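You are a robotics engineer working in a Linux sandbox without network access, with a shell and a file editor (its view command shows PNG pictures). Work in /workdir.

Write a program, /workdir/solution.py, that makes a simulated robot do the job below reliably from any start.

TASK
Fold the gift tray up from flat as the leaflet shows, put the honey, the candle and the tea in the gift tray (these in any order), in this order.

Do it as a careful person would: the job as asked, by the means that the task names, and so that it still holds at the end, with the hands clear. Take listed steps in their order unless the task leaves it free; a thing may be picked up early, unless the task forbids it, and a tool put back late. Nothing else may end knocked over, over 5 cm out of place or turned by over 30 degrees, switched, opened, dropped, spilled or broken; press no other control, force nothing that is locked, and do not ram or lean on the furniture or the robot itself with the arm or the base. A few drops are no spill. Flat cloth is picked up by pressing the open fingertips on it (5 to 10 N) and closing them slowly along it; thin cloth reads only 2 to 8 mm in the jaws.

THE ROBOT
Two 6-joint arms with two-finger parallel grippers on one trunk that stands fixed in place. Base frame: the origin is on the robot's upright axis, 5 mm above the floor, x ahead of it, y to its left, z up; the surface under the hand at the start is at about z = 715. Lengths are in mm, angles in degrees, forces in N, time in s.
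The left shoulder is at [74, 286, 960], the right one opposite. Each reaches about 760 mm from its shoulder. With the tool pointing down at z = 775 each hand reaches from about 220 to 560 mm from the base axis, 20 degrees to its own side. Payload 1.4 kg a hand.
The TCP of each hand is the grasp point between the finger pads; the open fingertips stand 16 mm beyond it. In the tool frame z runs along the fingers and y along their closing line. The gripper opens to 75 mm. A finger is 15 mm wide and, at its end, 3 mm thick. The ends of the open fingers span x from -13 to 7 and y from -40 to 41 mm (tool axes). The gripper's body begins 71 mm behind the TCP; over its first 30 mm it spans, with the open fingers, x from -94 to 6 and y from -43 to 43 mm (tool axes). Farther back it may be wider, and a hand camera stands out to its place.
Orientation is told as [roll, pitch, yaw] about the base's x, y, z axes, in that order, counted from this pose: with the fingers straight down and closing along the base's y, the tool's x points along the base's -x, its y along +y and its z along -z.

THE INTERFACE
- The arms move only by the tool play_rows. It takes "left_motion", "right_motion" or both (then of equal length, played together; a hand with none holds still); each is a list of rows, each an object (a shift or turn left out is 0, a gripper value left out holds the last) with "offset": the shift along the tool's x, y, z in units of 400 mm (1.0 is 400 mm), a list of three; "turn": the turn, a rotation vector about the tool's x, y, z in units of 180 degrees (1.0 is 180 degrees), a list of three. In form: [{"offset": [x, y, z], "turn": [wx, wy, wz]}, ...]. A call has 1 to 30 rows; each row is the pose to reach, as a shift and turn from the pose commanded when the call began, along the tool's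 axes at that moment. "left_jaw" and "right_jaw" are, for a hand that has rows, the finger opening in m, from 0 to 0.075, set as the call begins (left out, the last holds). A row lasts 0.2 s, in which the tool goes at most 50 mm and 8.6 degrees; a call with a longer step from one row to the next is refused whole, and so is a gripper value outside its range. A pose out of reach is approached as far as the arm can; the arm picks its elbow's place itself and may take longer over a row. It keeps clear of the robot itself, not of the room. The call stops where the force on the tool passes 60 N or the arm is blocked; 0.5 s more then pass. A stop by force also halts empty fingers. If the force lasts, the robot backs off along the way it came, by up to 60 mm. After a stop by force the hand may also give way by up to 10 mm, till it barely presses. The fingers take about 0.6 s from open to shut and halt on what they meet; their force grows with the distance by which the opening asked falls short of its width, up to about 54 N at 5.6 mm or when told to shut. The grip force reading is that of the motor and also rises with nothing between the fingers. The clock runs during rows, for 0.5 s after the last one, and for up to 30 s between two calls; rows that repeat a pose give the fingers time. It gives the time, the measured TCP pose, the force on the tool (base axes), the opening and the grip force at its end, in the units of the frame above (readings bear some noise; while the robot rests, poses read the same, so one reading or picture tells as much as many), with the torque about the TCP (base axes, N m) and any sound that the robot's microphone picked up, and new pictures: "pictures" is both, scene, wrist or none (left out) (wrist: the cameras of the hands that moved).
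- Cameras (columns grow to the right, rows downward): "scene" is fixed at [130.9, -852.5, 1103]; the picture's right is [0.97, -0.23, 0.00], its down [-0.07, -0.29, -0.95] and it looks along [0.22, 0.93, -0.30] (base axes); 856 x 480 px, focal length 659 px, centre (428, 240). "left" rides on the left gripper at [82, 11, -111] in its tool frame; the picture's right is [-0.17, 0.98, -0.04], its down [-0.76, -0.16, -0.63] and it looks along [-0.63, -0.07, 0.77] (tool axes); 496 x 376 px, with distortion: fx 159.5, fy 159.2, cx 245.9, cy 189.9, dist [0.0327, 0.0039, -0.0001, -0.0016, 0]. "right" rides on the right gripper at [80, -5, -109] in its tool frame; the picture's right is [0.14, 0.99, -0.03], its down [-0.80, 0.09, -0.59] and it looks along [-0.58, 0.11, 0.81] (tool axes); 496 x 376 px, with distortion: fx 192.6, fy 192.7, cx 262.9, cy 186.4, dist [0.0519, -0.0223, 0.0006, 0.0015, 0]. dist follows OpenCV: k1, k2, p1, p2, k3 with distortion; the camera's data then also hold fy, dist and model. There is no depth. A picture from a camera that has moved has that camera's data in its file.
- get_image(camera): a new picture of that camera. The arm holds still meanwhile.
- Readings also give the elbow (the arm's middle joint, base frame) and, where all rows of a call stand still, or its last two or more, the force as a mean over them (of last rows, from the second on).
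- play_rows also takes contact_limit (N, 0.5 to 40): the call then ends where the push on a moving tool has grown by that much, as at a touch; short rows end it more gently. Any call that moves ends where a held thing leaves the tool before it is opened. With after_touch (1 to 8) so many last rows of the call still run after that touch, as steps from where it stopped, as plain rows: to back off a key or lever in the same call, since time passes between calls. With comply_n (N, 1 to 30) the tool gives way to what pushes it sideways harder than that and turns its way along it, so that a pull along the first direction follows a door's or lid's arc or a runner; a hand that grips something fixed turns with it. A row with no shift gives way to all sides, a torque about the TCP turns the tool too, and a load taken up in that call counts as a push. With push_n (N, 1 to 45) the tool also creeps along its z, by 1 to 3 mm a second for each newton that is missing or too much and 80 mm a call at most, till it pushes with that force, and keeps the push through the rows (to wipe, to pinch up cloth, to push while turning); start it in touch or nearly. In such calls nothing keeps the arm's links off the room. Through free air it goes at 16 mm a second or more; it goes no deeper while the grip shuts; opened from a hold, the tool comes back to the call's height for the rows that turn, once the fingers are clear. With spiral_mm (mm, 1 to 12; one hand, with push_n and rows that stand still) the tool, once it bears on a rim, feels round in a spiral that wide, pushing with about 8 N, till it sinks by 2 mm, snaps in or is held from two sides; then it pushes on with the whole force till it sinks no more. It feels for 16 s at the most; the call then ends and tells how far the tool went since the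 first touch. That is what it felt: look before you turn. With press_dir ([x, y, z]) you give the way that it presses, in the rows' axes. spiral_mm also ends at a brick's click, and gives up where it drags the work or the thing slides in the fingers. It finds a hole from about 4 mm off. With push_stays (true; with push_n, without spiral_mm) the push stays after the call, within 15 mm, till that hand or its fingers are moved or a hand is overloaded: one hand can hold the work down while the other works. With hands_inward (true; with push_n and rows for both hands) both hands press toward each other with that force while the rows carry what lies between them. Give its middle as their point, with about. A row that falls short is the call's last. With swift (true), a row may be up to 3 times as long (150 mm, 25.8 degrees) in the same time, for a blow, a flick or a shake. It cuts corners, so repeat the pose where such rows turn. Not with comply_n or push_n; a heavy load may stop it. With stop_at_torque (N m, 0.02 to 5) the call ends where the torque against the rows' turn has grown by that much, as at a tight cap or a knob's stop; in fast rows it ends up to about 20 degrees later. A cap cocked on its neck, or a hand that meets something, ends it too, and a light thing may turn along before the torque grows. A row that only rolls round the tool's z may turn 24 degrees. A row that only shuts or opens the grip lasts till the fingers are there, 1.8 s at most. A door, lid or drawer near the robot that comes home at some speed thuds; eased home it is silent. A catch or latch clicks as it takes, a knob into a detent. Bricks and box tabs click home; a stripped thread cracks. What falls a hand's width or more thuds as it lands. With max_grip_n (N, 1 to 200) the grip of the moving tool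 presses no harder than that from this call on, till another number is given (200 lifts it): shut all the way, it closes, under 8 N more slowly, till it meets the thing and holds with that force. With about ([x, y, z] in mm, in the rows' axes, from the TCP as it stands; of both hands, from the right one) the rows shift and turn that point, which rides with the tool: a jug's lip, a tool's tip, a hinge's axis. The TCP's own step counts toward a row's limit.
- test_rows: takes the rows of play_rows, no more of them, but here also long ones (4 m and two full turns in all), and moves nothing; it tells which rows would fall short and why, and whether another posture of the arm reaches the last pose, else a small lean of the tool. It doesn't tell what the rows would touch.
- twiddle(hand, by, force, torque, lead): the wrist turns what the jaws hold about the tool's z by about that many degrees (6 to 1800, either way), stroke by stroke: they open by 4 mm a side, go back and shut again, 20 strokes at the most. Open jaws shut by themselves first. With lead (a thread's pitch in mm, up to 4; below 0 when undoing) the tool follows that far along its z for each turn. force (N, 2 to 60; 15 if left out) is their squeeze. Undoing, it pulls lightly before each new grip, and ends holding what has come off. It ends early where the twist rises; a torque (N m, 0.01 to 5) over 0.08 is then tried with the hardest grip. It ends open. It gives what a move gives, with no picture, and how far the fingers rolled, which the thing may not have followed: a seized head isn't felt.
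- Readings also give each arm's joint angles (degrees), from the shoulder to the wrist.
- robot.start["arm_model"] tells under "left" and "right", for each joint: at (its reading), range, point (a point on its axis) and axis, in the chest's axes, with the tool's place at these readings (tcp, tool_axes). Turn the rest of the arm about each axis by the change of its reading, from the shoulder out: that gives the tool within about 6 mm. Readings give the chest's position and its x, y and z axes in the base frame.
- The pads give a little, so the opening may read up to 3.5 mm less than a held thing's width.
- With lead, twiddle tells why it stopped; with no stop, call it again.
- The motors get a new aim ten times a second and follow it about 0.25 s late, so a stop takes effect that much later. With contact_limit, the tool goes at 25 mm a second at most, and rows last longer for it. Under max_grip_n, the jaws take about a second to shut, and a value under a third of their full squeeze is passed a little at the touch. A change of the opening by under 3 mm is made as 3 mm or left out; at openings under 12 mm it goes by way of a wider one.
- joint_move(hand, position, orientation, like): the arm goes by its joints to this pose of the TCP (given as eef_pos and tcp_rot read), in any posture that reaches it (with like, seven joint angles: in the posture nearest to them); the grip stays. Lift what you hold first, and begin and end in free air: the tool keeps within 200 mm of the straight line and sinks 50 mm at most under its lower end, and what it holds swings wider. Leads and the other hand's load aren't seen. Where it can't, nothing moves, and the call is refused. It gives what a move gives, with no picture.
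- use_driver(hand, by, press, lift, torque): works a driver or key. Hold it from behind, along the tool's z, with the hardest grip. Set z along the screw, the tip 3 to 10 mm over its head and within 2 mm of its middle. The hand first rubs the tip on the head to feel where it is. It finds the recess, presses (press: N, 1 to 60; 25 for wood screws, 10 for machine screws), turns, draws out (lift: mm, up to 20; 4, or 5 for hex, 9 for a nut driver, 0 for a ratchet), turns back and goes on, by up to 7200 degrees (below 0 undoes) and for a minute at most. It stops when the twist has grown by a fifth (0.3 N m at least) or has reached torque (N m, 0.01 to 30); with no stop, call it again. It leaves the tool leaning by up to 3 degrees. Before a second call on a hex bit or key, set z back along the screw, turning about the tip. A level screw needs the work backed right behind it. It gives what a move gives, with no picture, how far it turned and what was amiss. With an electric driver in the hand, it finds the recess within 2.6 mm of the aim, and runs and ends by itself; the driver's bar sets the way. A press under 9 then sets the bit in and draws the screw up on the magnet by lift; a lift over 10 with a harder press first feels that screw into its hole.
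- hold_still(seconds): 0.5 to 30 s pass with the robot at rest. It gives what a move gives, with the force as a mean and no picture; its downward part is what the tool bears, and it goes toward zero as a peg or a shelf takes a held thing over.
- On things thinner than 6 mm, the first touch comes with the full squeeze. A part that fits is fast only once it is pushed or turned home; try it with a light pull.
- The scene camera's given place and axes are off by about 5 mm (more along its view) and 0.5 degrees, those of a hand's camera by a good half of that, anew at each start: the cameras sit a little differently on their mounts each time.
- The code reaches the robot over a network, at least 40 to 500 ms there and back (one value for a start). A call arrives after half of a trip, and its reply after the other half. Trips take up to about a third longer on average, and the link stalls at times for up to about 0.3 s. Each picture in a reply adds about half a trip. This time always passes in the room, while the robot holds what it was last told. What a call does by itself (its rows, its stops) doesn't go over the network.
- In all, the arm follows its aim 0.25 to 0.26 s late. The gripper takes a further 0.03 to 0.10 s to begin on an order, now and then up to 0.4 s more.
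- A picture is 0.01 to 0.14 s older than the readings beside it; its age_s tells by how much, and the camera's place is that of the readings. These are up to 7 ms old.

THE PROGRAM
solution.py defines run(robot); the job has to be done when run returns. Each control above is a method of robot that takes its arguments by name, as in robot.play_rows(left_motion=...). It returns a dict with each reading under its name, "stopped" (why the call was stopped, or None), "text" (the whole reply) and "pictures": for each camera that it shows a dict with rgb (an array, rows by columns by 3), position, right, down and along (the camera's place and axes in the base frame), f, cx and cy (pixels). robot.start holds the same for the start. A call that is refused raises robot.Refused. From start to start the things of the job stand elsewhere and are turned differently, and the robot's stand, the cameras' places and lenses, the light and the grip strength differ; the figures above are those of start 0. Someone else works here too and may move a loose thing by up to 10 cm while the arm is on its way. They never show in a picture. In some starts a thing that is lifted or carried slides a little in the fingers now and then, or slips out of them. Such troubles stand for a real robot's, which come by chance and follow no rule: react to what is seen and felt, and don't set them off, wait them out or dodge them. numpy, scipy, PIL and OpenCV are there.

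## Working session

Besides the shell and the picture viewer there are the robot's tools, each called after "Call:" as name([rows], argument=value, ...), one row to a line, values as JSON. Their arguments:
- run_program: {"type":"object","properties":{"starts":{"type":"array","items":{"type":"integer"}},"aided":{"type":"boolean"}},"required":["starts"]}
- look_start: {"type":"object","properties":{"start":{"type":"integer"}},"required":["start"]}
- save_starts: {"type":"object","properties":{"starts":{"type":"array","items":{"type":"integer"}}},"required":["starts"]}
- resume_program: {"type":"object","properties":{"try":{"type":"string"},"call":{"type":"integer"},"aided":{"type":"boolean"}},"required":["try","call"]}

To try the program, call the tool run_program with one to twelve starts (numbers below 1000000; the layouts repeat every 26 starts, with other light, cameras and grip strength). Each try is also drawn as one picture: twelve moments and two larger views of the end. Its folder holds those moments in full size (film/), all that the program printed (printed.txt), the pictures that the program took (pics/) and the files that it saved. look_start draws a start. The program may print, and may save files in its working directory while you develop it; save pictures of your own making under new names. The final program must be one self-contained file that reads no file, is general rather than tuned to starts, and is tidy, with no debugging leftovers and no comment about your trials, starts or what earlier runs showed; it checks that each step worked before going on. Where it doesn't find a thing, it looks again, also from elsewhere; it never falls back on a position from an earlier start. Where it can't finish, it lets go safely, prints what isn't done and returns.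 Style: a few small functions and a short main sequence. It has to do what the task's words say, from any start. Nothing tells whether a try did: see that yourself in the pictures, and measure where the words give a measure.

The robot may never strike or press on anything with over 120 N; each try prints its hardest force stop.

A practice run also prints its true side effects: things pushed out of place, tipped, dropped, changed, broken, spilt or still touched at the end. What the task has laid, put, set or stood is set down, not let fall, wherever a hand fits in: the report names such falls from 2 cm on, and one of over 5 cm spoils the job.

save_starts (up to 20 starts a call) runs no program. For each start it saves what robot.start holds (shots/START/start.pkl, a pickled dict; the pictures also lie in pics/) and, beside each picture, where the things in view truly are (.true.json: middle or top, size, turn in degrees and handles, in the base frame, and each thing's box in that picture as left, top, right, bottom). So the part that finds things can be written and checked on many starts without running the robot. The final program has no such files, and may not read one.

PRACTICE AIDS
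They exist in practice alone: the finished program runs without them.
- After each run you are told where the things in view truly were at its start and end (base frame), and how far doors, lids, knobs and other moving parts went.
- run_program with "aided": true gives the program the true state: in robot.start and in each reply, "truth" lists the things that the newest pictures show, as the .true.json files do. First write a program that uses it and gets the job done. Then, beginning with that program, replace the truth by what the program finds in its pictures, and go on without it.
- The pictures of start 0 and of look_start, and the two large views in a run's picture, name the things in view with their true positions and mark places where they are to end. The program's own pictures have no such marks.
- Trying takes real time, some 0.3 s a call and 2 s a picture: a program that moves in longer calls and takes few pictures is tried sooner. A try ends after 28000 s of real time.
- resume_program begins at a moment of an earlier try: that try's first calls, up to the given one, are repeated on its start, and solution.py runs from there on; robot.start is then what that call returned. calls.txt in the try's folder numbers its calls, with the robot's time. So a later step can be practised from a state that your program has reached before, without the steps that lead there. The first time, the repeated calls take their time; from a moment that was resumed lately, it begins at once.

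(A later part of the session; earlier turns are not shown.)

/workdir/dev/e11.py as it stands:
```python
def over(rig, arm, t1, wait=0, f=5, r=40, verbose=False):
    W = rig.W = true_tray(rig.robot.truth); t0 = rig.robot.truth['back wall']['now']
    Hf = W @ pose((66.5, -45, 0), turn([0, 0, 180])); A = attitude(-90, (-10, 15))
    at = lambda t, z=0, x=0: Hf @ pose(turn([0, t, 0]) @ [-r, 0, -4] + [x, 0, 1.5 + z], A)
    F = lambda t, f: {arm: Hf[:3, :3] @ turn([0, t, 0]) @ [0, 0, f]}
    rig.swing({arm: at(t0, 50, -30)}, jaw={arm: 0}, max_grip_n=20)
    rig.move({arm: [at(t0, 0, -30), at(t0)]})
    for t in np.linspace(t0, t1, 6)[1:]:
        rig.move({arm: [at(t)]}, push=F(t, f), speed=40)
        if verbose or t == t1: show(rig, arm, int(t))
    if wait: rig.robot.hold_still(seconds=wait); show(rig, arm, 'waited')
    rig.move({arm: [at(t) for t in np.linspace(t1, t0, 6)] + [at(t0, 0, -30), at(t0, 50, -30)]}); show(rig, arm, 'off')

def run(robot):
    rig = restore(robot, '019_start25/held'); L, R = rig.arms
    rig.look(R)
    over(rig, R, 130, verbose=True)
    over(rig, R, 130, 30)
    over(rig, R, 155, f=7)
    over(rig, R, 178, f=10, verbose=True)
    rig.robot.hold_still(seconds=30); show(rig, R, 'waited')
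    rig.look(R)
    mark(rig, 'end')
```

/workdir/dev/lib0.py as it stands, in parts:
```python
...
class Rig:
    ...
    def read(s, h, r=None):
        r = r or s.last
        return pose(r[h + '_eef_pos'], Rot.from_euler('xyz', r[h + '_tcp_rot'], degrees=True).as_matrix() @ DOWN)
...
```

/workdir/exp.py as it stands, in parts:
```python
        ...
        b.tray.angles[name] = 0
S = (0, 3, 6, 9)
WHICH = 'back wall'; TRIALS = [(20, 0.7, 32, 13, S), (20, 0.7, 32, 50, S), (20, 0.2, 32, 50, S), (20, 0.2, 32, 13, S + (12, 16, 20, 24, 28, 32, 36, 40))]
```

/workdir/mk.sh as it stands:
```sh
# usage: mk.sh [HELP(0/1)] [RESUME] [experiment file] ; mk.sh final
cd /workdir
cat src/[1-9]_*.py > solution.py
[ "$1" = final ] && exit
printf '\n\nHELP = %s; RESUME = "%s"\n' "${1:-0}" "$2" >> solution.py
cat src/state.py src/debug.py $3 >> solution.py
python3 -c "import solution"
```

```bash
cd /workdir && cat src/5_bench.py src/7_fold.py src/9_main.py
```

```text
# ---------------------------------------------------------------- the workplace

CUBE = np.array(list(product((1, -1), repeat=3)))
TIGHT = 0.25  # a clearance under this is worth some trouble to avoid


def rest_pose(arm):
    return hand((290, 345 * arm.side, 930), 0)


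def towards_foot(arm, T, lean):
    """A lean of the wrist towards the arm's own foot, which lengthens the reach."""
    way = (arm.foot - T)[:2, 3]
    return lean * way / norm(way)


class Bench:
    """The robot and what it knows of the things on the table."""

    def __init__(self, robot):
        self.robot, self.arms = robot, []
        self.arms += [Arm(robot, name, self.arms) for name in ENDS]
        self.tray, self.things = Tray(pose((380, 0, 720))), {}
        self.tabs = {end + " outer": 0 for end in ENDS}  # how many have clicked into their slots
        self.astray = {}  # items that are no longer where they were last seen
        self.unseen = None  # the arm and panel of a stroke whose outcome has not been looked at
        self.failed = []  # (arm, stroke) that have not worked
        self.brink = None  # an upright plane behind which there surely is table

    def other(self, arm):
        return self.arms[arm is self.arms[0]]

    def clearance(self, arm, keys, tray, skip, rival):
        """How safely the arm passes these keys: 0 is barely, 1 is with ease. skip names what it may touch."""
        aims = [(arm.strained(key), key.width) for key in keys if key.push.any()]
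        score = min([arm.margin(key.T) for key in keys] + [arm.margin(T) + 5 for T, _ in aims]) / 8
        if score < 0:
            return score - 5
        passed = [arm.balls(key.T, key.width, key.load) for key in keys]
        met = passed[-1:] if keys[-1].push.any() else passed  # a holding hand is in place before the other one comes
        A, B = np.vstack(met + [arm.balls(*aim) for aim in aims]), np.vstack(passed)
        scores = [1, score, (TRUNK.gap(A) - 10) / 20, ((B[:, 2] - B[:, 3])[B[:, 3] > 4].min() - tray.T[2, 3]) / 8,
                  ((cdist(A[:, :3], rival[:, :3]) - A[:, 3:] - rival[:, 3]).min() - 10) / 20]
        scores += [(thing.gap(B) - 2) / 15 for name, thing in self.things.items() if name not in skip]
        self.why = scores + [min([9] + [(panel.gap(B) + 3) / 8 for panel in tray.solids(skip)])]
        return min(self.why)

    def choose(self, options, tray, skip=(), rival=None):
        """The best of (cost, arm, stroke) as (clearance, arm, stroke); a stroke gives the keys for a tray.

        The other arm is taken to be at rest unless rival gives its balls.
        """
        best, choice = -np.inf, None
        resting = {self.other(arm): arm.balls(rest_pose(arm), 0) for arm in self.arms}
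        for cost, arm, stroke in sorted(options, key=lambda option: option[0]):
            if 1 - cost <= best:
                break
            clearance = self.clearance(arm, stroke(tray), tray, skip, resting[arm] if rival is None else rival)
            failures = sum(a is arm and s.func is stroke.func and str(s.args) == str(stroke.args) for a, s in self.failed)
            merit = clearance - cost - 0.3 * (clearance < TIGHT) - (clearance < 0) - 0.3 * min(failures, 3)
            if merit > best:
                best, choice = merit, (clearance, arm, stroke)
        return choice

    def travel(self, arm, key, skip=()):
        """Go to the key by the joints, by a higher way if the straight one is tight."""
        def track(*stops):
            path = []
            for a, b in zip(stops, stops[1:]):
                n = 1 + int(np.abs((b - a) / (3.5, 3.5, 4, 4, 4, 6)).max())
                path += list(np.linspace(a, b, n + 1)[1:])
            return path[:-1] + [end + share * (([start] + path)[-2] - end) for share in (0.4, 0.1, 0, 0)]

        def higher(q, angle):
            return np.clip(q + (0, -angle, 0, angle, 0, 0), arm.limits[:, 0] + 5, arm.limits[:, 1] - 5)

        def ease(path):
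            return self.clearance(arm, [Key(arm.tip(q), key.width, load=key.load) for q in path], self.tray, skip, rival)

        start, end, other = arm.goal, arm.joints(key.T), self.other(arm)
        rival, home = other.balls(other.target(), other.width), arm.joints(rest_pose(arm))
        routes = [track(start, end)] + [track(start, higher(start, a), *via, higher(end, a), end)
                                        for via in ([], [home]) for a in (8, 16, 26)]
        enough = min(0.8, ease([start, end]) - 0.1)
        route = next((r for r in routes if ease(r) >= enough), None) or max(routes, key=ease)
        arm.trim = np.zeros(6)
        arm.play([(q, np.zeros(6)) for q in route], key)

    def release(self, arm):
        """Take the hand off the tray if it is holding it down."""
        if arm.push.any():
            self.send_home(self.other(arm))
            arm.follow([Key(arm.target()), Key(raised(arm.target(), 90), speed=100)])

    def send_home(self, arm):
        if steps(arm.target(), rest_pose(arm), 20, 10) > 1:
            self.travel(arm, Key(rest_pose(arm), arm.width * (arm.width > 1)))

    def park(self, arm):
        self.release(arm)
        self.send_home(arm)

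    def recover(self):
        """After a stop: let go, rise clear and take up a known pose again, the working hand before the holding one."""
        for arm in sorted(self.arms, key=lambda arm: arm not in (self.unseen or ())) * 2:
            if arm.adrift or self.unseen and not arm.push.any() and arm.here()[2, 3] < self.tray.T[2, 3] + 70:
                arm.let_go(self.tray.T[2, 3] + 110)

    def view(self, camera, picture=None, near=None, load=None):
        """What a camera sees now (or saw in picture), with the hands and their load masked."""
        picture = picture or self.robot.get_image(camera=camera)["pictures"][camera]
        T, covers = camera_pose(picture), []
        for arm in self.arms:
            B = arm.balls(arm.here(), arm.width, load if arm.name == camera else None)
            P = B[:, None, :3] + (1.1 * B[:, None, 3:] + 1.5) * (CUBE @ arm.here()[:3, :3].T)
            parts = np.split(P, (13, 26, 38, 41, 43, 45, 51))
            if arm.name == camera:
                T = arm.eye(arm.q, arm.error)
                del parts[4]
            covers += [np.vstack(part) for part in parts if len(part)]
        return View(picture, T, covers, self.tops(near))

    def tops(self, near=None):
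        """Where the table is to be expected: round the tray, or round the item near."""
        if near:
            return [Solid(pose((*near.T[:2, 3], self.tray.T[2, 3])), (0, 0, 0), 130).corners()]
        return [Solid(self.tray.T, (140, 290, 0)).corners()]

    def tray_evidence(self, view):
        bodies = [thing.corners() for thing in self.things.values()]
        return Evidence(view, view.red, bodies, bodies, ramp(blur(view.yellow + view.green, 3), 0.5, 0.7))

    def hover(self, arm, point, height, heading=0, lean=(0, 0)):
        """Bring the arm's camera over a point, as nearly as it can at this height, heading and lean."""
        def stroke(turn, tilt, extra, _):
            T = hand(point, heading + turn, lean + towards_foot(arm, pose(point), tilt))
            return [Key(raised(pose((*towards_foot(arm, T, 2.5 * tilt), 0)) @ T, height + extra))]

        other = self.other(arm)
        options = [(abs(turn) / 150 + tilt / 80 + extra / 250, arm, partial(stroke, turn, tilt, extra))
                   for turn, tilt, extra in product((0, 25, -25, 50, -50), (0, 10, 20, 30, 45), (0, 40, 90))]
        self.release(arm)
        clearance, _, best = self.choose(options, self.tray, (), other.balls(other.target(), other.width))
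        if clearance < 0:
            raise Setback("there is no room for the %s hand to look" % arm.name)
        self.travel(arm, best(self.tray)[0])


# ---------------------------------------------------------------- folding

def make(bench, arm, stroke):
    """Go to a stroke's start, look at the tray from there and make the stroke."""
    planned = bench.tray.T
    bench.release(arm)
    bench.travel(arm, stroke(bench.tray)[0])
    track(bench, arm)
    if steps(planned, bench.tray.T, 22, 7) > 1:
        raise Setback("the tray has moved")
    keys = stroke(bench.tray)
    bench.failed.append((arm, stroke))
    arm.follow(keys)
    bench.failed.pop()
    for _ in range(3):
        if arm.width > 1 and not keys[-1].width:  # the card clings to a pad: set it down again
            arm.follow(keys[-5:])


def perform(bench, plan, worked=None):
    """Carry out a plan, the other hand holding the tray or at rest, and look at the result."""
    if ease(plan) < 0:
        raise Setback("there is no room for the hands")
    _, arm, stroke = plan[-1]
    other, bench.unseen, before = bench.other(arm), (arm, worked), bench.tray.curl(worked)
    if len(plan) == 1:
        bench.park(other)
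    elif not other.bears_on(plan[0][2](bench.tray)[-1].T):
        bench.park(arm)
        make(bench, other, plan[0][2])
    make(bench, arm, stroke)
    (track if stroke.func in (nudge_stroke, prop_stroke) else inspect)(bench, arm, worked)
    bench.unseen = None
    if worked and bench.tray.curl(worked) < before + 4:
        bench.failed.append((arm, stroke))


def take_stock(bench):
    """Free the hands after a stop, and see what a stroke that broke off has done."""
    bench.recover()
    if bench.unseen:
        (arm, worked), bench.unseen = bench.unseen, None
        bench.park(arm)
        bench.park(bench.other(arm))
        inspect(bench, arm, worked)


def centre(bench):
    """Move the tray to where both arms reach it best."""
    for route in islice(routes(bench), 4):
        if awkwardness(route[-1]) < awkwardness(bench.tray.T) - 0.6:
            plan = plan_move(bench, route, bench.tray)
            if ease(plan) > 0.2:
                return perform(bench, plan)


def plan_room(bench, planner, now):
    """A move of the tray after which a plan comes out with more ease than now, or None."""
    best, choice = max(0, now + 0.15), None
    for route in islice(routes(bench), 80 if now < 0 else 10):
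        score = ease(planner(bench.tray.moved(route[-1])))
        if score > best:
            move = plan_move(bench, route, bench.tray)
            if ease(move) > 0:
                best, choice = score, move
        if best > 0.55:
            break
    return choice


def work(bench, planner, name):
    """Work on a panel, moving the tray first if the hands lack room."""
    planner = partial(planner, bench, name)
    plan = planner(bench.tray)
    move = plan_room(bench, planner, ease(plan)) if ease(plan) < TIGHT else None
    if move:
        perform(bench, move)
        plan = planner(bench.tray)
    perform(bench, plan, name)


def repeat(bench, step, done, tries, what):
    """Do step until done() tells that it has worked."""
    for _ in range(tries):
        try:
            take_stock(bench)
            if done():
                return
            step()
        except (Setback, bench.robot.Refused) as trouble:
            print("Trying again to %s: %s" % (what, trouble))
    if not done():
        raise GivenUp(what)


def fold(bench, planner, name, wanted, least, tries):
    """Work on a panel till it stays at the angle wanted; with each try a little less will do, down to least."""
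    demands = iter(np.linspace(wanted, least, tries + 1))
    repeat(bench, partial(work, bench, planner, name), lambda: bench.tray.angles[name] >= next(demands), tries, "fold the " + name)


def open_ends(bench):
    """An end is shut once its two tabs have clicked and it stays upright."""
    for outer, tabs in bench.tabs.items():
        if bench.tray.angles[outer] < 72:
            bench.tabs[outer] = 0
        elif tabs >= 2:
            bench.tray = bench.tray.bent({name: 90 for name in PANELS if name.startswith(outer.split()[0])})
    return [outer for outer, tabs in bench.tabs.items() if tabs < 2]


def close_end(bench, turns):
    """Lift an end flap and roll it over. The ends take turns, since a shut end holds the walls up for the other."""
    def lifted():
        return bench.tray.rim(family(outer))[:, 2].max() > bench.tray.T[2, 3] + 17

    outer = next(outer for outer in turns if outer in open_ends(bench))
    for wall in WALLS if len(open_ends(bench)) == 2 else ():  # the ears of a leaning wall stand in the flap's way
        plan = plan_prop(bench, wall, bench.tray)
        if ease(plan) > 0:
            perform(bench, plan)
    if not lifted():
        work(bench, plan_nudge, outer)
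    if lifted():
        clicks = sum(arm.clicks for arm in bench.arms)
        try:
            work(bench, plan_end, outer)
            bench.tabs[outer] += 0.7  # staying upright after three strokes counts as much as the two clicks
        finally:
            bench.tabs[outer] += sum(arm.clicks for arm in bench.arms) - clicks


def fold_tray(bench):
    """As the leaflet shows: the long walls up, their ears in, each end flap up, over and down into its slots."""
    for wall in sorted(WALLS, key=lambda wall: -ease(plan_wall(bench, wall, bench.tray))):
        fold(bench, plan_wall, wall, 56, 52, 12)
        with suppress(Setback):
            centre(bench)
    for wall in WALLS:
        fold(bench, plan_crease, wall, 87, 78, 5)
    for ear in (name for name in PANELS if "ear" in name):
        fold(bench, plan_ear, ear, 70, 60, 5)
    repeat(bench, partial(close_end, bench, cycle(list(bench.tabs))), lambda: not open_ends(bench), 14, "close both ends")
    bench.tray = bench.tray.bent(dict.fromkeys(PANELS, 90))


# ---------------------------------------------------------------- the job

def withdraw(bench):
    """Take both hands clear of the work."""
    for arm in sorted(bench.arms, key=lambda arm: arm.push.any()) * 2:
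        with suppress(Setback, bench.robot.Refused):
            bench.recover()
            bench.park(arm)


def run(robot):
    bench = Bench(robot)
    try:
        repeat(bench, partial(survey, bench), lambda: bench.brink is not None, 3, "find the tray and the three items")
        fold_tray(bench)
        pack(bench)
        print("Done: the tray is folded and the honey, the candle and the tea stand in it.")
    except GivenUp as step:
        print("Not done: could not %s; the steps after it are left undone." % step)
    withdraw(bench)
```

```bash
cd /workdir && cat e11.py; cat src/state.py; cat src/debug.py; python3 e11.py 078 back 0 200 | head -70
```

```text
# pinned steps in hinge coords: e11.py run wall from to
exec(open('env2.py').read())
import re
d=rundir(sys.argv[1]); W=sys.argv[2]; a0,a1=map(int,sys.argv[3:5]); D={x['n']:x for x in pickle.load(open(d+'/data.pkl','rb'))}; R=pickle.load(open(d+'/record.pkl','rb')); b=thaw(None,R[-1]['state'])
for l in open(d+'/log.txt'):
    if 'TRIAL' in l: print(l.strip())
    if not l.startswith('   .'): continue
    x=D[int(l.split()[0][1:])]
    if x['push'][2]>-15 or not a0<=x['n']<=a1: continue
    a=b.arms[x['side']<0]; a.q,a.goal,a.push=x['q'],x['goal'],x['push']; H=inv(Tray(x['tray']).hinge(W+' wall')); T=H@a.here(); G=H@a.target(); A=dict(re.findall(r'([A-Z]+)=(-?\d+)',l))
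    e=rotvec(T@inv(G)); F=H[:3,:3]@x['F']; M=H[:3,:3]@x['M']*1000; roll=bearing((-G[2,2],-G[0,2]))
    print(x['n'],'a%d'%round(roll),'rot%.0f,%.0f,%.0f'%tuple(e),'F%d,%d,%d'%tuple(F.round()),'M%d,%d,%d'%tuple((M/10).round()),'w%.0f'%x['w'],'g%.0f'%float(re.search(r' g ([\d.]+)',l).group(1)),'W',A.get(W[0].upper()+'W',0),re.search(r'\((\d+)',l).group(1))

import pickle, traceback, time, copy
np.set_printoptions(precision=1, suppress=True, linewidth=220)
GAUGE = np.eye(4)
def freeze(b):
    b.gauge = GAUGE
    return copy.deepcopy(dict(arms=[{k: v for k, v in vars(a).items() if k not in ('robot', 'reply', 'pair')} for a in b.arms], tray=vars(b.tray), things={n: vars(t) for n, t in b.things.items()}, astray={n: vars(t) for n, t in b.astray.items()},
                rest={k: v for k, v in vars(b).items() if k not in ('robot', 'arms', 'tray', 'things', 'astray', 'unseen', 'failed')}))
def build(c, d):
    o = c.__new__(c); vars(o).update(copy.deepcopy(d)); return o
def thaw(robot, d):
    b = build(Bench, d['rest']); b.robot = robot; b.unseen = None; b.failed = []; b.arms = [build(Arm, a) for a in d['arms']]; b.tray = build(Tray, d['tray']); b.things = {n: build(Solid, t) for n, t in d['things'].items()}
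    b.astray = {n: build(Solid, t) for n, t in d.get('astray', {}).items()}; vars(b).setdefault('tabs', {'left outer': 2 * (b.tray.angles['left outer'] > 80), 'right outer': 2 * (b.tray.angles['right outer'] > 80)})
    b.tray = b.tray.bent({n: 90 for n in PANELS if b.tabs.get(n.split()[0] + ' outer', 0) > 1})
    for a in b.arms: a.robot = robot; a.pair = b.arms
    GAUGE[:] = getattr(b, 'gauge', np.eye(4))
    return b
def true_tray(T):
    t = T['gift tray']; flip = t['yaw'] > 0
    sw = {'left': 'right', 'right': 'left', 'front': 'back', 'back': 'front'} if flip else {}
    sw.update(outer='outer wall', top='wall top', inner='inner wall')
    return Tray(pose(np.array(t['centre']) - [0, 0, 1.5], (0, 0, (t['yaw'] + 180) % 180 - 90)), {n: T.get(' '.join(sw.get(w, w) for w in n.split()), {'now': 0})['now'] for n in PANELS}, 1 - 2 * flip)
def true_item(T, n):
    t = T[n]; h = np.array(t['size']) / 2; F = pose(t['centre'], (0, 0, t['yaw']))
    return Solid(F, h) if n == 'tea' else Solid(F, (0, 0, h[2]), h[0])
def short(n): return ''.join(w[0] for w in n.split()).upper()
def P(T): return '(%d,%d,%d)' % (T[0, 3], T[1, 3], round(bearing(T[:3, 0])))
def tray_report(tray, T):
    t = true_tray(T); D = inv(GAUGE @ t.T) @ tray.T
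    return '%s d%s %.1f tilt%d ' % (P(t.T), D[:3, 3], bearing(D[:3, 0]), T['gift tray']['tilt']) + ' '.join('%s=%d%+d' % (short(n), a, round(tray.angles[n] - a)) for n, a in t.angles.items() if abs(a) > 1 or abs(tray.angles[n]) > 1)
def item_report(s, T, n):
    if n not in T: return '%s %s %s r%d' % (n, P(s.T), s.half * 2, s.radius)
    t = true_item(T, n)
    return '%s %s d%s size%s r%.1f yaw%d tilt%d' % (n, P(t.T), (s.T - GAUGE @ t.T)[:3, 3], 2 * (s.half - t.half), s.radius - t.radius, (bearing(s.T[:3, 0]) - bearing(t.T[:3, 0]) + 90) % 180 - 90 if n == 'tea' else 0, T[n]['tilt'])

LOG = open('log.txt', 'w'); OUT = print
def print(*a, **k): OUT(*a, **k, file=LOG, flush=True)
class Spy:
    def __init__(s, robot):
        s.robot = robot; s.start = robot.start; s.Refused = robot.Refused; s.n = 0; s.truth = {}; s.note(robot.start)
    def note(s, r):
        s.truth.update({t['name'].replace('gift tray ', ''): t for t in r.get('truth') or []}); s.last = r; s.time = r.get('time', getattr(s, 'time', 0))
        for line in r.get('text', '').split('\n'):
            if not line.startswith(('time', 'left_', 'right_', 'chest', 'taken', 'left joints', 'right joints', 'stops so far')): print('#%d TEXT' % s.n, line)
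    def __getattr__(s, name):
        def call(**kw):
            s.n += 1; r = getattr(s.robot, name)(**kw); s.note(r); return r
        return call
def wrap(name, after=None, before=None, owner=None):
    f = getattr(owner, name) if owner else globals()[name]
    def g(*a, **k):
        x = before(*a, **k) if before else None; r = None
        try:
            r = f(*a, **k); return r
        finally:
            if after: after(r, x, *a, **k)
    setattr(owner, name, g) if owner else globals().__setitem__(name, g)
RECORD = []
def on_view(r, x, b, camera, picture=None, near=None, load=None):
    p = b.robot.last['pictures'][camera]; cv2.imwrite('v%04d.png' % b.robot.n, np.ascontiguousarray(p['rgb'][..., ::-1]))
    RECORD.append(dict(n=b.robot.n, camera=camera, picture={k: v for k, v in p.items() if k != 'rgb'}, state=freeze(b), truth=dict(b.robot.truth), load=load and vars(load), by=[f.name for f in traceback.extract_stack()[-6:] if f.name not in ('g', 'on_view')]))
def on_track(r, x, b, arm, worked=None, load=None):
    T = b.robot.truth; RECORD[-1]['worked'] = worked
    if not T: return print('#%d track' % b.robot.n, P(b.tray.T), ' '.join('%s=%d' % (short(n), a) for n, a in b.tray.angles.items() if a))
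    print('#%d track' % b.robot.n, tray_report(b.tray, T)); t = true_tray(T); t.T = GAUGE @ t.T
    if HELP and (distance(t.T, b.tray.T) > 10 or max(abs(t.angles[n] - b.tray.angles[n]) for n in PANELS if 'top' not in n and 'inner' not in n) > 12): print('#%d BAD' % b.robot.n); b.tray = t
def on_survey(r, x, b):
    T = b.robot.truth
    for a in b.arms: print('error', a.error)
    if T:
        print('#%d survey' % b.robot.n, tray_report(b.tray, T), b.tray.facing * true_tray(T).facing)
        GAUGE[:3, 3] = (b.tray.T - true_tray(T).T)[:3, 3]
        for n in GRIPS:
            if n in b.things: print('  ', item_report(b.things[n], T, n))
def on_refit(r, x, b, view, name):
    RECORD[-1]['item'] = name; print('#%d refit' % b.robot.n, name in b.things, item_report({**b.things, **b.astray}[name], b.robot.truth, name))
def on_round(r, x, b):
    for n in x: print('#%d found' % b.robot.n, n in b.things and item_report(b.things[n], b.robot.truth, n), n in b.things and b.things[n].T[2, 2])
def on_perform(b, plan, worked=None):
    print('#%d t%d PLAN' % (b.robot.n, b.robot.time), ' + '.join('%.1f %s %s %s' % (c, a.name[0], s.func.__name__, [x for x in s.args if np.size(x) < 4]) for c, a, s in plan))
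DATA = []
def on_play(r, x, arm, track, key=None):
    DATA.append(dict(n=arm.robot.n, side=arm.side, q=arm.q, cmd=inverse(arm.side, arm.sent), goal=arm.goal, motor=arm.motor, push=arm.push, sense=arm.sense, F=arm.reply.get(arm.name + '_mean force', arm.reply[arm.name + '_force']), M=arm.reply[arm.name + '_torque'], J=arm.reply[arm.name + '_joint angles'], w=arm.width, tray=BENCH[0].tray.T))
    W = inv(BENCH[0].tray.T); p, g = (W @ arm.here())[:3, 3], (W @ arm.target())[:3, 3]; T = arm.robot.truth
    print('   .%d' % arm.robot.n, arm.name[0], p.round().astype(int), 'err', (p - g).round().astype(int), 'F', (W[:3, :3] @ arm.reply[arm.name + '_force']).round().astype(int), 'w', arm.width, 'g', arm.reply[arm.name + '_gripper_force'],
          P(true_tray(T).T) + (' z%d tilt%d ' % (dz, T['gift tray']['tilt']) if abs(dz := (GAUGE @ true_tray(T).T - BENCH[0].tray.T)[2, 3]) > 4 or T['gift tray']['tilt'] > 1 else ' ') + ' '.join('%s=%d' % (short(n), a) for n, a in true_tray(T).angles.items() if abs(a) > 1) + ''.join(' %s=%s' % (n[0].upper(), ','.join('%d' % round(v) for v in [*apply(W @ GAUGE, T[n]['centre']) - (0, 0, T[n]['size'][2] / 2), T[n]['tilt']])) for n in GRIPS if n in T and min(BENCH[0].tabs.values()) > 1) if 'gift tray' in T else '')
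STEPS = []
def on_step(b, *a):
    STEPS.append((a[-1], round(b.tray.angles.get(a[-1], 0) / 8)))
    if HELP and a[-1] != 'pack' and STEPS.count(STEPS[-1]) > 3 + 2 * ('outer' in a[-1]): raise RuntimeError('stuck')
    pickle.dump((freeze(b), b.robot.n, b.robot.truth), open('s%d.pkl' % b.robot.n, 'wb')); print('#%d t%d STEP' % (b.robot.n, b.robot.time), a[-1])
wrap('view', on_view, owner=Bench); wrap('track', on_track); wrap('survey', on_survey); wrap('refit', on_refit); wrap('perform', before=on_perform); wrap('play', on_play, owner=Arm)
wrap('work', before=on_step); wrap('pack_next', before=lambda b: on_step(b, 'pack')); wrap('round_up', on_round, lambda b: list(b.astray))
wrap('calibrate', lambda r, x, b, s: print('cal %d rms %.2f' % (len(s), r)))
BENCH = []; wrap('__init__', lambda r, x, b, robot: BENCH.append(b), owner=Bench)
main = run
def run(robot):
    spy = Spy(robot); t0 = time.process_time()
    try:
        if RESUME:
            d, spy.n, truth = pickle.load(open('/workdir/runs/%s.pkl' % RESUME, 'rb')); spy.truth = {**truth, **spy.truth}
            def init(b, robot):
                vars(b).update(vars(thaw(robot, d))); BENCH.append(b)
                for a in b.arms: a.note(robot.start)
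            Bench.__init__ = init
        experiment(Bench(spy)) if 'experiment' in globals() else main(spy)
    except Exception:
        print(traceback.format_exc())
    pickle.dump(RECORD, open('record.pkl', 'wb')); pickle.dump(DATA, open('data.pkl', 'wb')); print('END calls', spy.n, 'time', spy.time, 'cpu %d' % (time.process_time() - t0))
    OUT(''.join([l[:150].rstrip() + '\n' for l in open('log.txt') if l.startswith(('Trying', 'Done', 'Not done', 'END')) or 'BAD' in l or 'Error' in l][-8:]))
#43 TRIAL 20 0.7 32 13
52 a-3 rot0,1,-0 F5,2,35 M-31,88,7 w75 g0 W 0 333
53 a-3 rot-1,1,0 F-4,0,30 M15,-49,-1 w70 g16 W 0 335
54 a-3 rot-1,2,0 F-1,0,29 M5,-102,-3 w70 g16 W 0 335
55 a-3 rot-1,2,0 F-2,-1,30 M12,-113,2 w70 g16 W 0 335
56 a0 rot-1,1,-0 F-2,-1,30 M8,-118,3 w70 g16 W 3 335
57 a3 rot-1,1,0 F-2,0,30 M8,-123,14 w70 g16 W 7 335
58 a6 rot-1,0,0 F-3,1,29 M9,-121,4 w70 g16 W 11 335
59 a9 rot-1,0,-0 F0,0,30 M8,-73,-1 w49 g0 W 0 339
#62 TRIAL 20 0.7 32 50
70 a-3 rot0,0,0 F4,0,35 M-17,135,17 w74 g0 W 0 336
71 a-3 rot-1,1,0 F-6,-1,30 M13,-80,3 w68 g0 W 0 338
72 a-3 rot-2,2,0 F-2,1,30 M9,-109,1 w68 g0 W 0 338
73 a-3 rot-2,2,0 F-1,1,30 M9,-109,2 w67 g17 W 0 339
74 a0 rot-1,1,0 F-2,0,30 M9,-115,5 w66 g16 W 4 339
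75 a3 rot-2,1,0 F-1,0,31 M7,-116,5 w66 g17 W 7 339
76 a6 rot-1,1,0 F-3,0,30 M10,-115,0 w66 g16 W 11 339
77 a9 rot-1,1,0 F-2,0,30 M5,-117,4 w66 g16 W 14 339
#80 TRIAL 20 0.2 32 50
89 a-3 rot-0,1,0 F4,0,34 M-6,123,2 w74 g0 W 0 336
90 a-3 rot-1,1,0 F-6,-1,30 M16,-84,2 w68 g0 W 0 339
91 a-3 rot-2,1,0 F-4,0,30 M7,-99,9 w68 g0 W 0 339
92 a-3 rot-2,1,0 F-3,0,30 M16,-96,0 w66 g16 W 0 339
93 a0 rot-1,2,0 F-1,-1,29 M11,-111,6 w66 g16 W 4 339
94 a3 rot-2,1,0 F-1,0,29 M7,-116,10 w66 g17 W 7 339
95 a6 rot-2,1,0 F-2,0,29 M8,-115,10 w66 g16 W 11 339
96 a9 rot-2,1,0 F1,1,30 M5,-80,8 w59 g0 W 0 341
#99 TRIAL 20 0.2 32 13
108 a-3 rot0,1,-0 F1,1,35 M-23,53,3 w75 g0 W 0 338
109 a-3 rot-1,1,-0 F-5,-2,30 M15,-98,0 w68 g0 W 0 341
110 a-3 rot-1,2,-0 F-2,0,29 M7,-97,3 w68 g0 W 0 341
111 a-3 rot-1,1,-0 F-2,1,31 M5,-98,1 w67 g16 W 0 341
112 a0 rot-2,1,-0 F-2,0,30 M4,-119,8 w67 g16 W 4 341
113 a3 rot-1,1,-0 F-2,0,30 M9,-112,10 w67 g17 W 8 341
114 a6 rot-1,1,-0 F-1,0,30 M8,-114,10 w66 g16 W 11 341
115 a9 rot-1,1,0 F-3,0,30 M4,-119,8 w66 g16 W 14 341
116 a12 rot-1,1,-0 F-1,0,30 M3,-62,6 w46 g0 W 0 344
117 a16 rot-1,-0,-1 F1,-1,28 M3,-22,4 w18 g0 W 0 350
118 a20 rot-2,-1,-1 F1,-1,27 M6,-16,4 w14 g0 W 0 351
119 a24 rot-2,-1,-0 F0,-1,27 M4,-10,9 w14 g0 W 0 351
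120 a28 rot-2,-1,-0 F0,-1,26 M3,-5,3 w14 g0 W 0 351
121 a32 rot-2,-2,-0 F-1,-1,25 M2,-3,8 w14 g0 W 0 351
122 a36 rot-3,-2,-0 F-3,0,24 M6,-7,6 w14 g0 W 0 351
123 a40 rot-1,-2,0 F-2,-1,27 M3,2,5 w13 g0 W 0 351
```

```bash
cd /workdir && python3 - <<'E'
import re
s=open('exp.py').read()
s=s[:s.index("S = (0, 3")]+"""S = (0, 4, 8)
WHICH = 'back wall'; TRIALS = [(54, 0.7, 32, 50, S[:2]), (40, 0.7, 32, 50, S[:2]), (54, 0.7, 40, 50, S[:2]), (32, 0.7, 32, 13, S + (12, 16, 20, 24, 28, 32, 36, 40))]
"""
open('exp.py','w').write(s)
E
sh mk.sh 0 077_start13/s43 exp.py
```

```text
(no output)
```

Call:
resume_program(try="077_start13", call=43, aided=true)

```text
start 13: the program ran to its end; ended at 201 s after 76 calls; force stops 0; side effects: none; picture: runs/079_start13/film.png
truly, at the start (base frame, mm): gift tray middle [333.0, -120.0, 723.0], turned -105.0 degrees; honey middle [413.0, 233.0, 752.0], turned 98.0 degrees; gift tray inside top [337.0, -121.0, 724.0], turned -105.0 degrees; candle middle [504.0, -275.0, 755.0], turned 85.0 degrees; tea middle [456.0, -394.0, 760.0], turned -35.0 degrees; gift tray right back ear middle [389.0, -269.0, 723.0], turned to 0.0 degrees (shut 90.0, open 0.0); gift tray right inner wall middle [285.0, -303.0, 723.0], turned to 0.0 degrees (shut 90.0, open 0.0); gift tray left front ear middle [277.0, 28.0, 723.0], turned to 0.0 degrees (shut 90.0, open 0.0); gift tray right wall top middle [293.0, -275.0, 723.0], turned to 0.0 degrees (shut 90.0, open 0.0); gift tray right outer wall middle [300.0, -246.0, 723.0], turned to 0.0 degrees (shut 90.0, open 0.0); gift tray left outer wall middle [366.0, 6.0, 723.0], turned to 0.0 degrees (shut 90.0, open 0.0); gift tray left wall top middle [373.0, 35.0, 723.0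], turned to 0.0 degrees (shut 90.0, open 0.0); gift tray front wall middle [243.0, -97.0, 723.0], turned to 0.0 degrees (shut 90.0, open 0.0); gift tray left inner wall middle [381.0, 63.0, 723.0], turned to 0.0 degrees (shut 90.0, open 0.0); gift tray back wall middle [423.0, -144.0, 723.0], turned to 0.0 degrees (shut 90.0, open 0.0); gift tray left back ear middle [454.0, -18.0, 723.0], turned to 0.0 degrees (shut 90.0, open 0.0)
truly, at the end (base frame, mm): gift tray middle [297.0, -105.0, 723.0], turned -102.0 degrees; honey middle [413.0, 233.0, 752.0], turned 98.0 degrees; gift tray inside top [301.0, -106.0, 724.0], turned -102.0 degrees; candle middle [504.0, -275.0, 755.0], turned 85.0 degrees; gift tray back wall middle [388.0, -124.0, 727.0], turned to 8.5 degrees (shut 90.0, open 0.0); gift tray right back ear middle [359.0, -250.0, 726.0], turned to 0.2 degrees (shut 90.0, open 0.0); gift tray left back ear middle [413.0, 3.0, 727.0], turned to 0.3 degrees (shut 90.0, open 0.0); gift tray right outer wall middle [270.0, -232.0, 723.0], turned to 0.9 degrees (shut 90.0, open 0.0); gift tray left outer wall middle [324.0, 22.0, 723.0], turned to 0.9 degrees (shut 90.0, open 0.0); gift tray left wall top middle [330.0, 52.0, 723.0], turned to -0.0 degrees (shut 90.0, open 0.0); gift tray front wall middle [206.0, -85.0, 723.0], turned to 0.0 degrees (shut 90.0, open 0.0); gift tray left inner wall middle [337.0, 80.0, 724.0], turned to -0.0 degrees (shut 90.0, open 0.0); gift tray right front ear middle [180.0, -212.0, 723.0], turned to 0.0 degrees (shut 90.0, open 0.0); gift tray left front ear middle [234.0, 41.0, 723.0], turned to 0.1 degrees (shut 90.0, open 0.0); leaflet middle [724.0, -104.0, 841.0], turned -98.0 degrees
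truly, parts that move: gift tray right back ear turns from 90 (shut) to 0 (open) degrees: 0 at the start, 0 to 0.2 on the way, 0.2 at the end; gift tray right inner wall turns from 90 (shut) to 0 (open) degrees: 0 at the start, 0 to 0 on the way, 0 at the end; gift tray left front ear turns from 90 (shut) to 0 (open) degrees: 0 at the start, 0 to 0.1 on the way, 0.1 at the end; gift tray right wall top turns from 90 (shut) to 0 (open) degrees: 0 at the start, 0 to 0 on the way, 0 at the end; gift tray right outer wall turns from 90 (shut) to 0 (open) degrees: 0 at the start, 0 to 1.4 on the way, 0.9 at the end; gift tray left outer wall turns from 90 (shut) to 0 (open) degrees: 0 at the start, 0 to 1.4 on the way, 0.9 at the end; gift tray left wall top turns from 90 (shut) to 0 (open) degrees: 0 at the start, 0 to 0 on the way, -0 at the end; gift tray front wall turns from 90 (shut) to 0 (open) degrees: 0 at the start, 0 to 0 on the way, 0 at the end
END calls 119 time 200.6 cpu 1
```

```bash
cd /workdir && python3 e11.py 079 back 0 200 | head -70
```

```text
#43 TRIAL 54 0.7 32 50
52 a-3 rot-0,1,0 F1,2,36 M-3,1,-14 w75 g0 W 0 333
53 a-3 rot-1,1,0 F-5,-1,30 M17,-92,3 w68 g5 W 0 336
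54 a-3 rot-1,1,0 F-2,0,30 M10,-111,-1 w68 g6 W 0 336
55 a-3 rot-1,3,0 F-1,0,30 M8,-89,2 w53 g12 W 1 332
56 a0 rot-1,3,0 F-1,0,30 M10,-93,2 w52 g11 W 4 332
57 a4 rot-1,2,0 F-2,-1,30 M10,-93,4 w52 g10 W 8 332
#60 TRIAL 40 0.7 32 50
69 a-3 rot-0,1,0 F5,1,34 M-11,125,7 w74 g0 W 0 322
70 a-3 rot-1,1,0 F-5,-1,29 M18,-72,3 w69 g2 W 0 326
71 a-3 rot-2,2,0 F-2,0,29 M6,-109,-2 w69 g2 W 0 326
72 a-3 rot-2,3,0 F-2,0,29 M10,-89,-1 w53 g17 W 1 322
73 a0 rot-2,3,0 F-1,-1,29 M8,-95,4 w53 g16 W 5 322
74 a4 rot-2,2,0 F-1,0,29 M9,-92,6 w53 g16 W 8 322
#77 TRIAL 54 0.7 40 50
85 a-3 rot1,1,0 F2,3,44 M-34,63,2 w74 g0 W 0 316
86 a-3 rot-0,1,0 F-4,-1,38 M7,-49,9 w70 g7 W 0 319
87 a-3 rot-0,1,1 F0,0,37 M3,-92,4 w70 g7 W 0 319
88 a-3 rot-1,2,0 F-1,0,38 M9,-110,0 w55 g27 W 1 316
89 a0 rot-1,2,0 F-1,-1,38 M6,-116,2 w55 g26 W 4 316
90 a4 rot-1,2,0 F-2,0,37 M6,-118,9 w54 g25 W 8 316
#93 TRIAL 32 0.7 32 13
102 a-3 rot-0,1,-0 F6,1,35 M-12,134,-1 w74 g0 W 0 310
103 a-3 rot-2,1,0 F-4,0,30 M16,-88,0 w68 g0 W 0 314
104 a-3 rot-2,1,0 F0,0,31 M8,-104,3 w68 g0 W 0 314
105 a-3 rot-2,3,0 F-1,0,31 M14,-95,-4 w47 g32 W 2 311
106 a0 rot-1,3,-0 F-1,0,30 M2,-98,3 w47 g32 W 4 311
107 a4 rot-2,3,0 F-1,0,29 M5,-95,8 w47 g32 W 8 311
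108 a8 rot-2,3,0 F-2,0,28 M10,-94,4 w47 g31 W 12 311
109 a12 rot-2,3,0 F-3,0,28 M8,-93,10 w47 g31 W 16 311
110 a16 rot-2,3,0 F-3,0,27 M7,-85,11 w47 g31 W 20 311
111 a20 rot-2,2,0 F-4,0,27 M10,-76,16 w47 g30 W 23 311
112 a24 rot-2,2,1 F-5,0,26 M10,-75,21 w47 g30 W 27 311
113 a28 rot-2,1,1 F-6,1,26 M11,-63,21 w47 g30 W 30 311
114 a32 rot-3,-2,-0 F-3,0,22 M5,3,7 w12 g0 W 7 308
115 a36 rot-3,-2,0 F-4,0,22 M7,2,10 w12 g0 W 7 308
116 a40 rot-2,-2,0 F-3,-1,26 M6,7,7 w12 g0 W 7 308
```

```bash
cd /workdir && cat lg.sh ed.py; sh lg.sh 077.14 40 110 | cut -c1-170
```

```text
# usage: lg.sh run from to  (prints log lines between call numbers, dropping unchanged angles)
python3 - "$@" <<'P'
import sys,glob,re
f=sorted(glob.glob('/workdir/runs/%s*/log.txt'%sys.argv[1].replace('.','_start')))[0]; a,b=int(sys.argv[2]),int(sys.argv[3]); last={}; n=0
for l in open(f):
    if 'stops so far' in l or not (l.startswith(('#','   .','Try','Done','Not','END','cal','err','   honey','   candle','   tea')) or 'Error' in l): continue
    l=l.rstrip().replace('np.int64','').replace('np.float64','').replace('array',''); m=re.match(r'\s*[.#](\d+)',l)
    if m: n=int(m.group(1))
    if l.startswith('   .'):
        def r(m):
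            k,v=m.groups(); same=last.get(k)==v; last[k]=v; return '' if same else m.group(0)
        l=re.sub(r' ([A-Z]+)=([-,\d]+)',r,l)
    elif ' track ' in l: l=re.sub(r' [A-Z]+=-?\d+[+-][0-3]\b','',l)
    if a<=n<=b: print(re.sub(r' +',' ',l).replace('[ ','[')[:190])
P
def sub(f, old, new, count=1):
    f='/workdir/src/'+f; s=open(f).read()
    assert old in s, (f, old[:60])
    open(f,'w').write(s.replace(old,new) if count==0 else s.replace(old,new,count))
def cut(f, start, end, new):
    f='/workdir/src/'+f; s=open(f).read(); a=s.index(start); b=s.index(end,a) if end else len(s)
    open(f,'w').write(s[:a]+new+s[b:])
 .41 r [23 -60 108] err [-1 -2 -2] F [-3 -2 0] w 0.0 g 35.5 (387,-151,-5)
cal 14 rms 0.66
cal 14 rms 0.66
error [-1.6 -0. 1.1 0.5 -1.7 -0.9 0.2 1.3 1.6 0.3 -0.8 0.2 -3.2 -0.3 -2.7 0.2 -0.1 0.2]
error [0.9 0. -0.1 -2.1 -0.5 4.1 -0.2 -1.3 -1.6 -0.3 -0.3 0.1 0.5 2. 1.1 0. 0. 0.1]
#43 survey (387,-151,-5) d[0.4 7.6 -2. ] 1.4 tilt0 1
 honey (442,185,-27) d[-9.1 -1. 2. ] size[0. 0. 4.] r-0.4 yaw0 tilt0
 candle (536,-353,55) d[6.6 2.5 -3.2] size[0. 0. -5.5] r1.4 yaw0 tilt0
 tea (269,-373,-88) d[6.5 -2. 1. ] size[-0.7 -2.3 1.9] r0.0 yaw2 tilt0
#43 t89 STEP back wall
#43 t89 PLAN 1.0 r wall_stroke ['back wall', 0, 90, 0, 40]
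 .44 r [87 -1 80] err [-1 -1 -1] F [-4 0 0] w 74.9 g 0.1 (387,-151,-5)
#45 track (387,-151,-5) d[0.9 -0.1 0.1] 1.5 tilt0
 .46 r [86 -1 79] err [-2 -1 -2] F [-5 -1 0] w 74.9 g 0.0 (387,-151,-5)
 .47 r [85 -2 5] err [-2 -2 -3] F [0 0 1] w 74.9 g 0.0 (387,-151,-5)
 .48 r [86 -1 7] err [-1 -1 -1] F [-1 0 -2] w 74.9 g 0.1 (387,-151,-5)
 .49 r [90 0 10] err [2 0 2] F [1 1 -1] w 74.9 g 0.1 (387,-151,-5)
 .50 r [88 1 8] err [0 1 0] F [4 2 -1] w 74.9 g 0.0 (387,-151,-5)
 .51 r [87 1 -1] err [0 1 0] F [-1 0 1] w 74.9 g 0.0 (387,-151,-5)
 .52 r [88 1 1] err [1 1 2] F [-6 -2 38] w 74.2 g 0.0 (387,-151,-5)
 .53 r [87 1 2] err [3 1 3] F [4 -1 30] w 68.2 g 0.0 (387,-151,-5)
 .54 r [89 2 4] err [4 2 5] F [0 -1 30] w 68.2 g 0.2 (387,-151,-5)
 .55 r [88 1 1] err [3 1 2] F [-6 -2 34] w 66.8 g 17.0 (387,-151,-5)
 .57 r [64 0 9] err [-11 0 -13] F [1 1 19] w 12.6 g 0.0 (384,-151,-5) BW=10
 .58 r [96 -2 2] err [8 -2 1] F [0 -2 12] w 74.9 g 0.1 (384,-151,-5)
 .59 r [92 -3 1] err [4 -3 0] F [1 0 -1] w 74.9 g 0.1 (384,-151,-5)
 .60 r [90 -3 83] err [3 -3 2] F [-1 -1 -1] w 74.9 g 0.0 (384,-151,-5)
 .61 r [32 0 130] err [-1 0 0] F [0 0 -2] w 0.0 g 40.1 (384,-151,-5)
#62 track (384,-151,-5) d[0.5 1.5 0.3] 1.2 tilt0
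#62 t146 STEP back wall
#62 t146 PLAN 1.0 r wall_stroke ['back wall', 0, 90, 0, 40]
 .63 r [87 -2 79] err [0 -1 -2] F [0 1 1] w 74.9 g 0.1 (384,-151,-5)
#64 track (384,-151,-5) d[1.8 -0. 0.2] 1.1 tilt0
 .65 r [86 -1 79] err [-1 -1 -2] F [-4 0 0] w 74.9 g 0.0 (384,-151,-5)
 .66 r [85 -1 5] err [-3 -1 -3] F [-1 0 2] w 74.9 g 0.1 (384,-151,-5)
 .67 r [85 -1 6] err [-2 -1 -2] F [-4 -1 1] w 74.9 g 0.1 (384,-151,-5)
 .68 r [86 0 7] err [-1 0 -1] F [0 1 -2] w 74.9 g 0.0 (384,-151,-5)
 .69 r [85 0 -3] err [-3 0 -2] F [0 -1 4] w 74.9 g 0.1 (384,-151,-5)
 .70 r [86 0 1] err [-1 0 2] F [-7 -2 38] w 74.2 g 0.1 (384,-151,-5)
 .71 r [86 2 2] err [2 2 2] F [4 1 30] w 68.2 g 1.4 (385,-151,-5)
 .72 r [87 3 4] err [4 3 5] F [0 0 29] w 68.2 g 0.6 (385,-151,-5)
 .73 r [86 2 1] err [1 2 2] F [-4 -2 32] w 67.9 g 18.2 (385,-151,-5)
#74 TEXT stopped in row 26 (right hand): the force on the tool passed its limit at 60 N (the readings are from after the stop); the commanded pose is now the measured one
 .74 r [84 -2 13] err [0 0 0] F [-1 0 1] w 52.8 g 0.1 (377,-152,-6) BW=16
Trying again to fold the back wall: stopped in row 26 (right hand): the force on the tool passed its limit at 60 N (the readings are from after the stop); the commanded p
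 .76 r [90 -3 18] err [6 -1 5] F [0 -1 2] w 68.6 g 0.1 (377,-152,-6)
 .78 r [91 -5 111] err [1 -2 1] F [0 1 -1] w 68.6 g 0.1 (377,-152,-6)
 .81 l [-136 490 208] err [0 0 0] F [0 0 0] w 0.0 g 37.0 (377,-152,-6)
 .83 l [-136 490 208] err [0 0 0] F [0 1 -1] w 0.0 g 36.2 (377,-152,-6)
 .85 r [-84 -207 206] err [-1 0 -1] F [0 1 -1] w 68.6 g 0.1 (377,-152,-6)
 .86 r [33 1 128] err [0 1 -2] F [-5 -2 -1] w 0.0 g 36.7 (377,-152,-6)
#87 track (377,-152,-6) d[8.7 1.7 0.2] 2.1 tilt0 BW=16-7
TypeError: Spy.__getattr__.<locals>.call() takes 0 positional arguments but 1 was given
END calls 87 time 197.0 cpu 24
```

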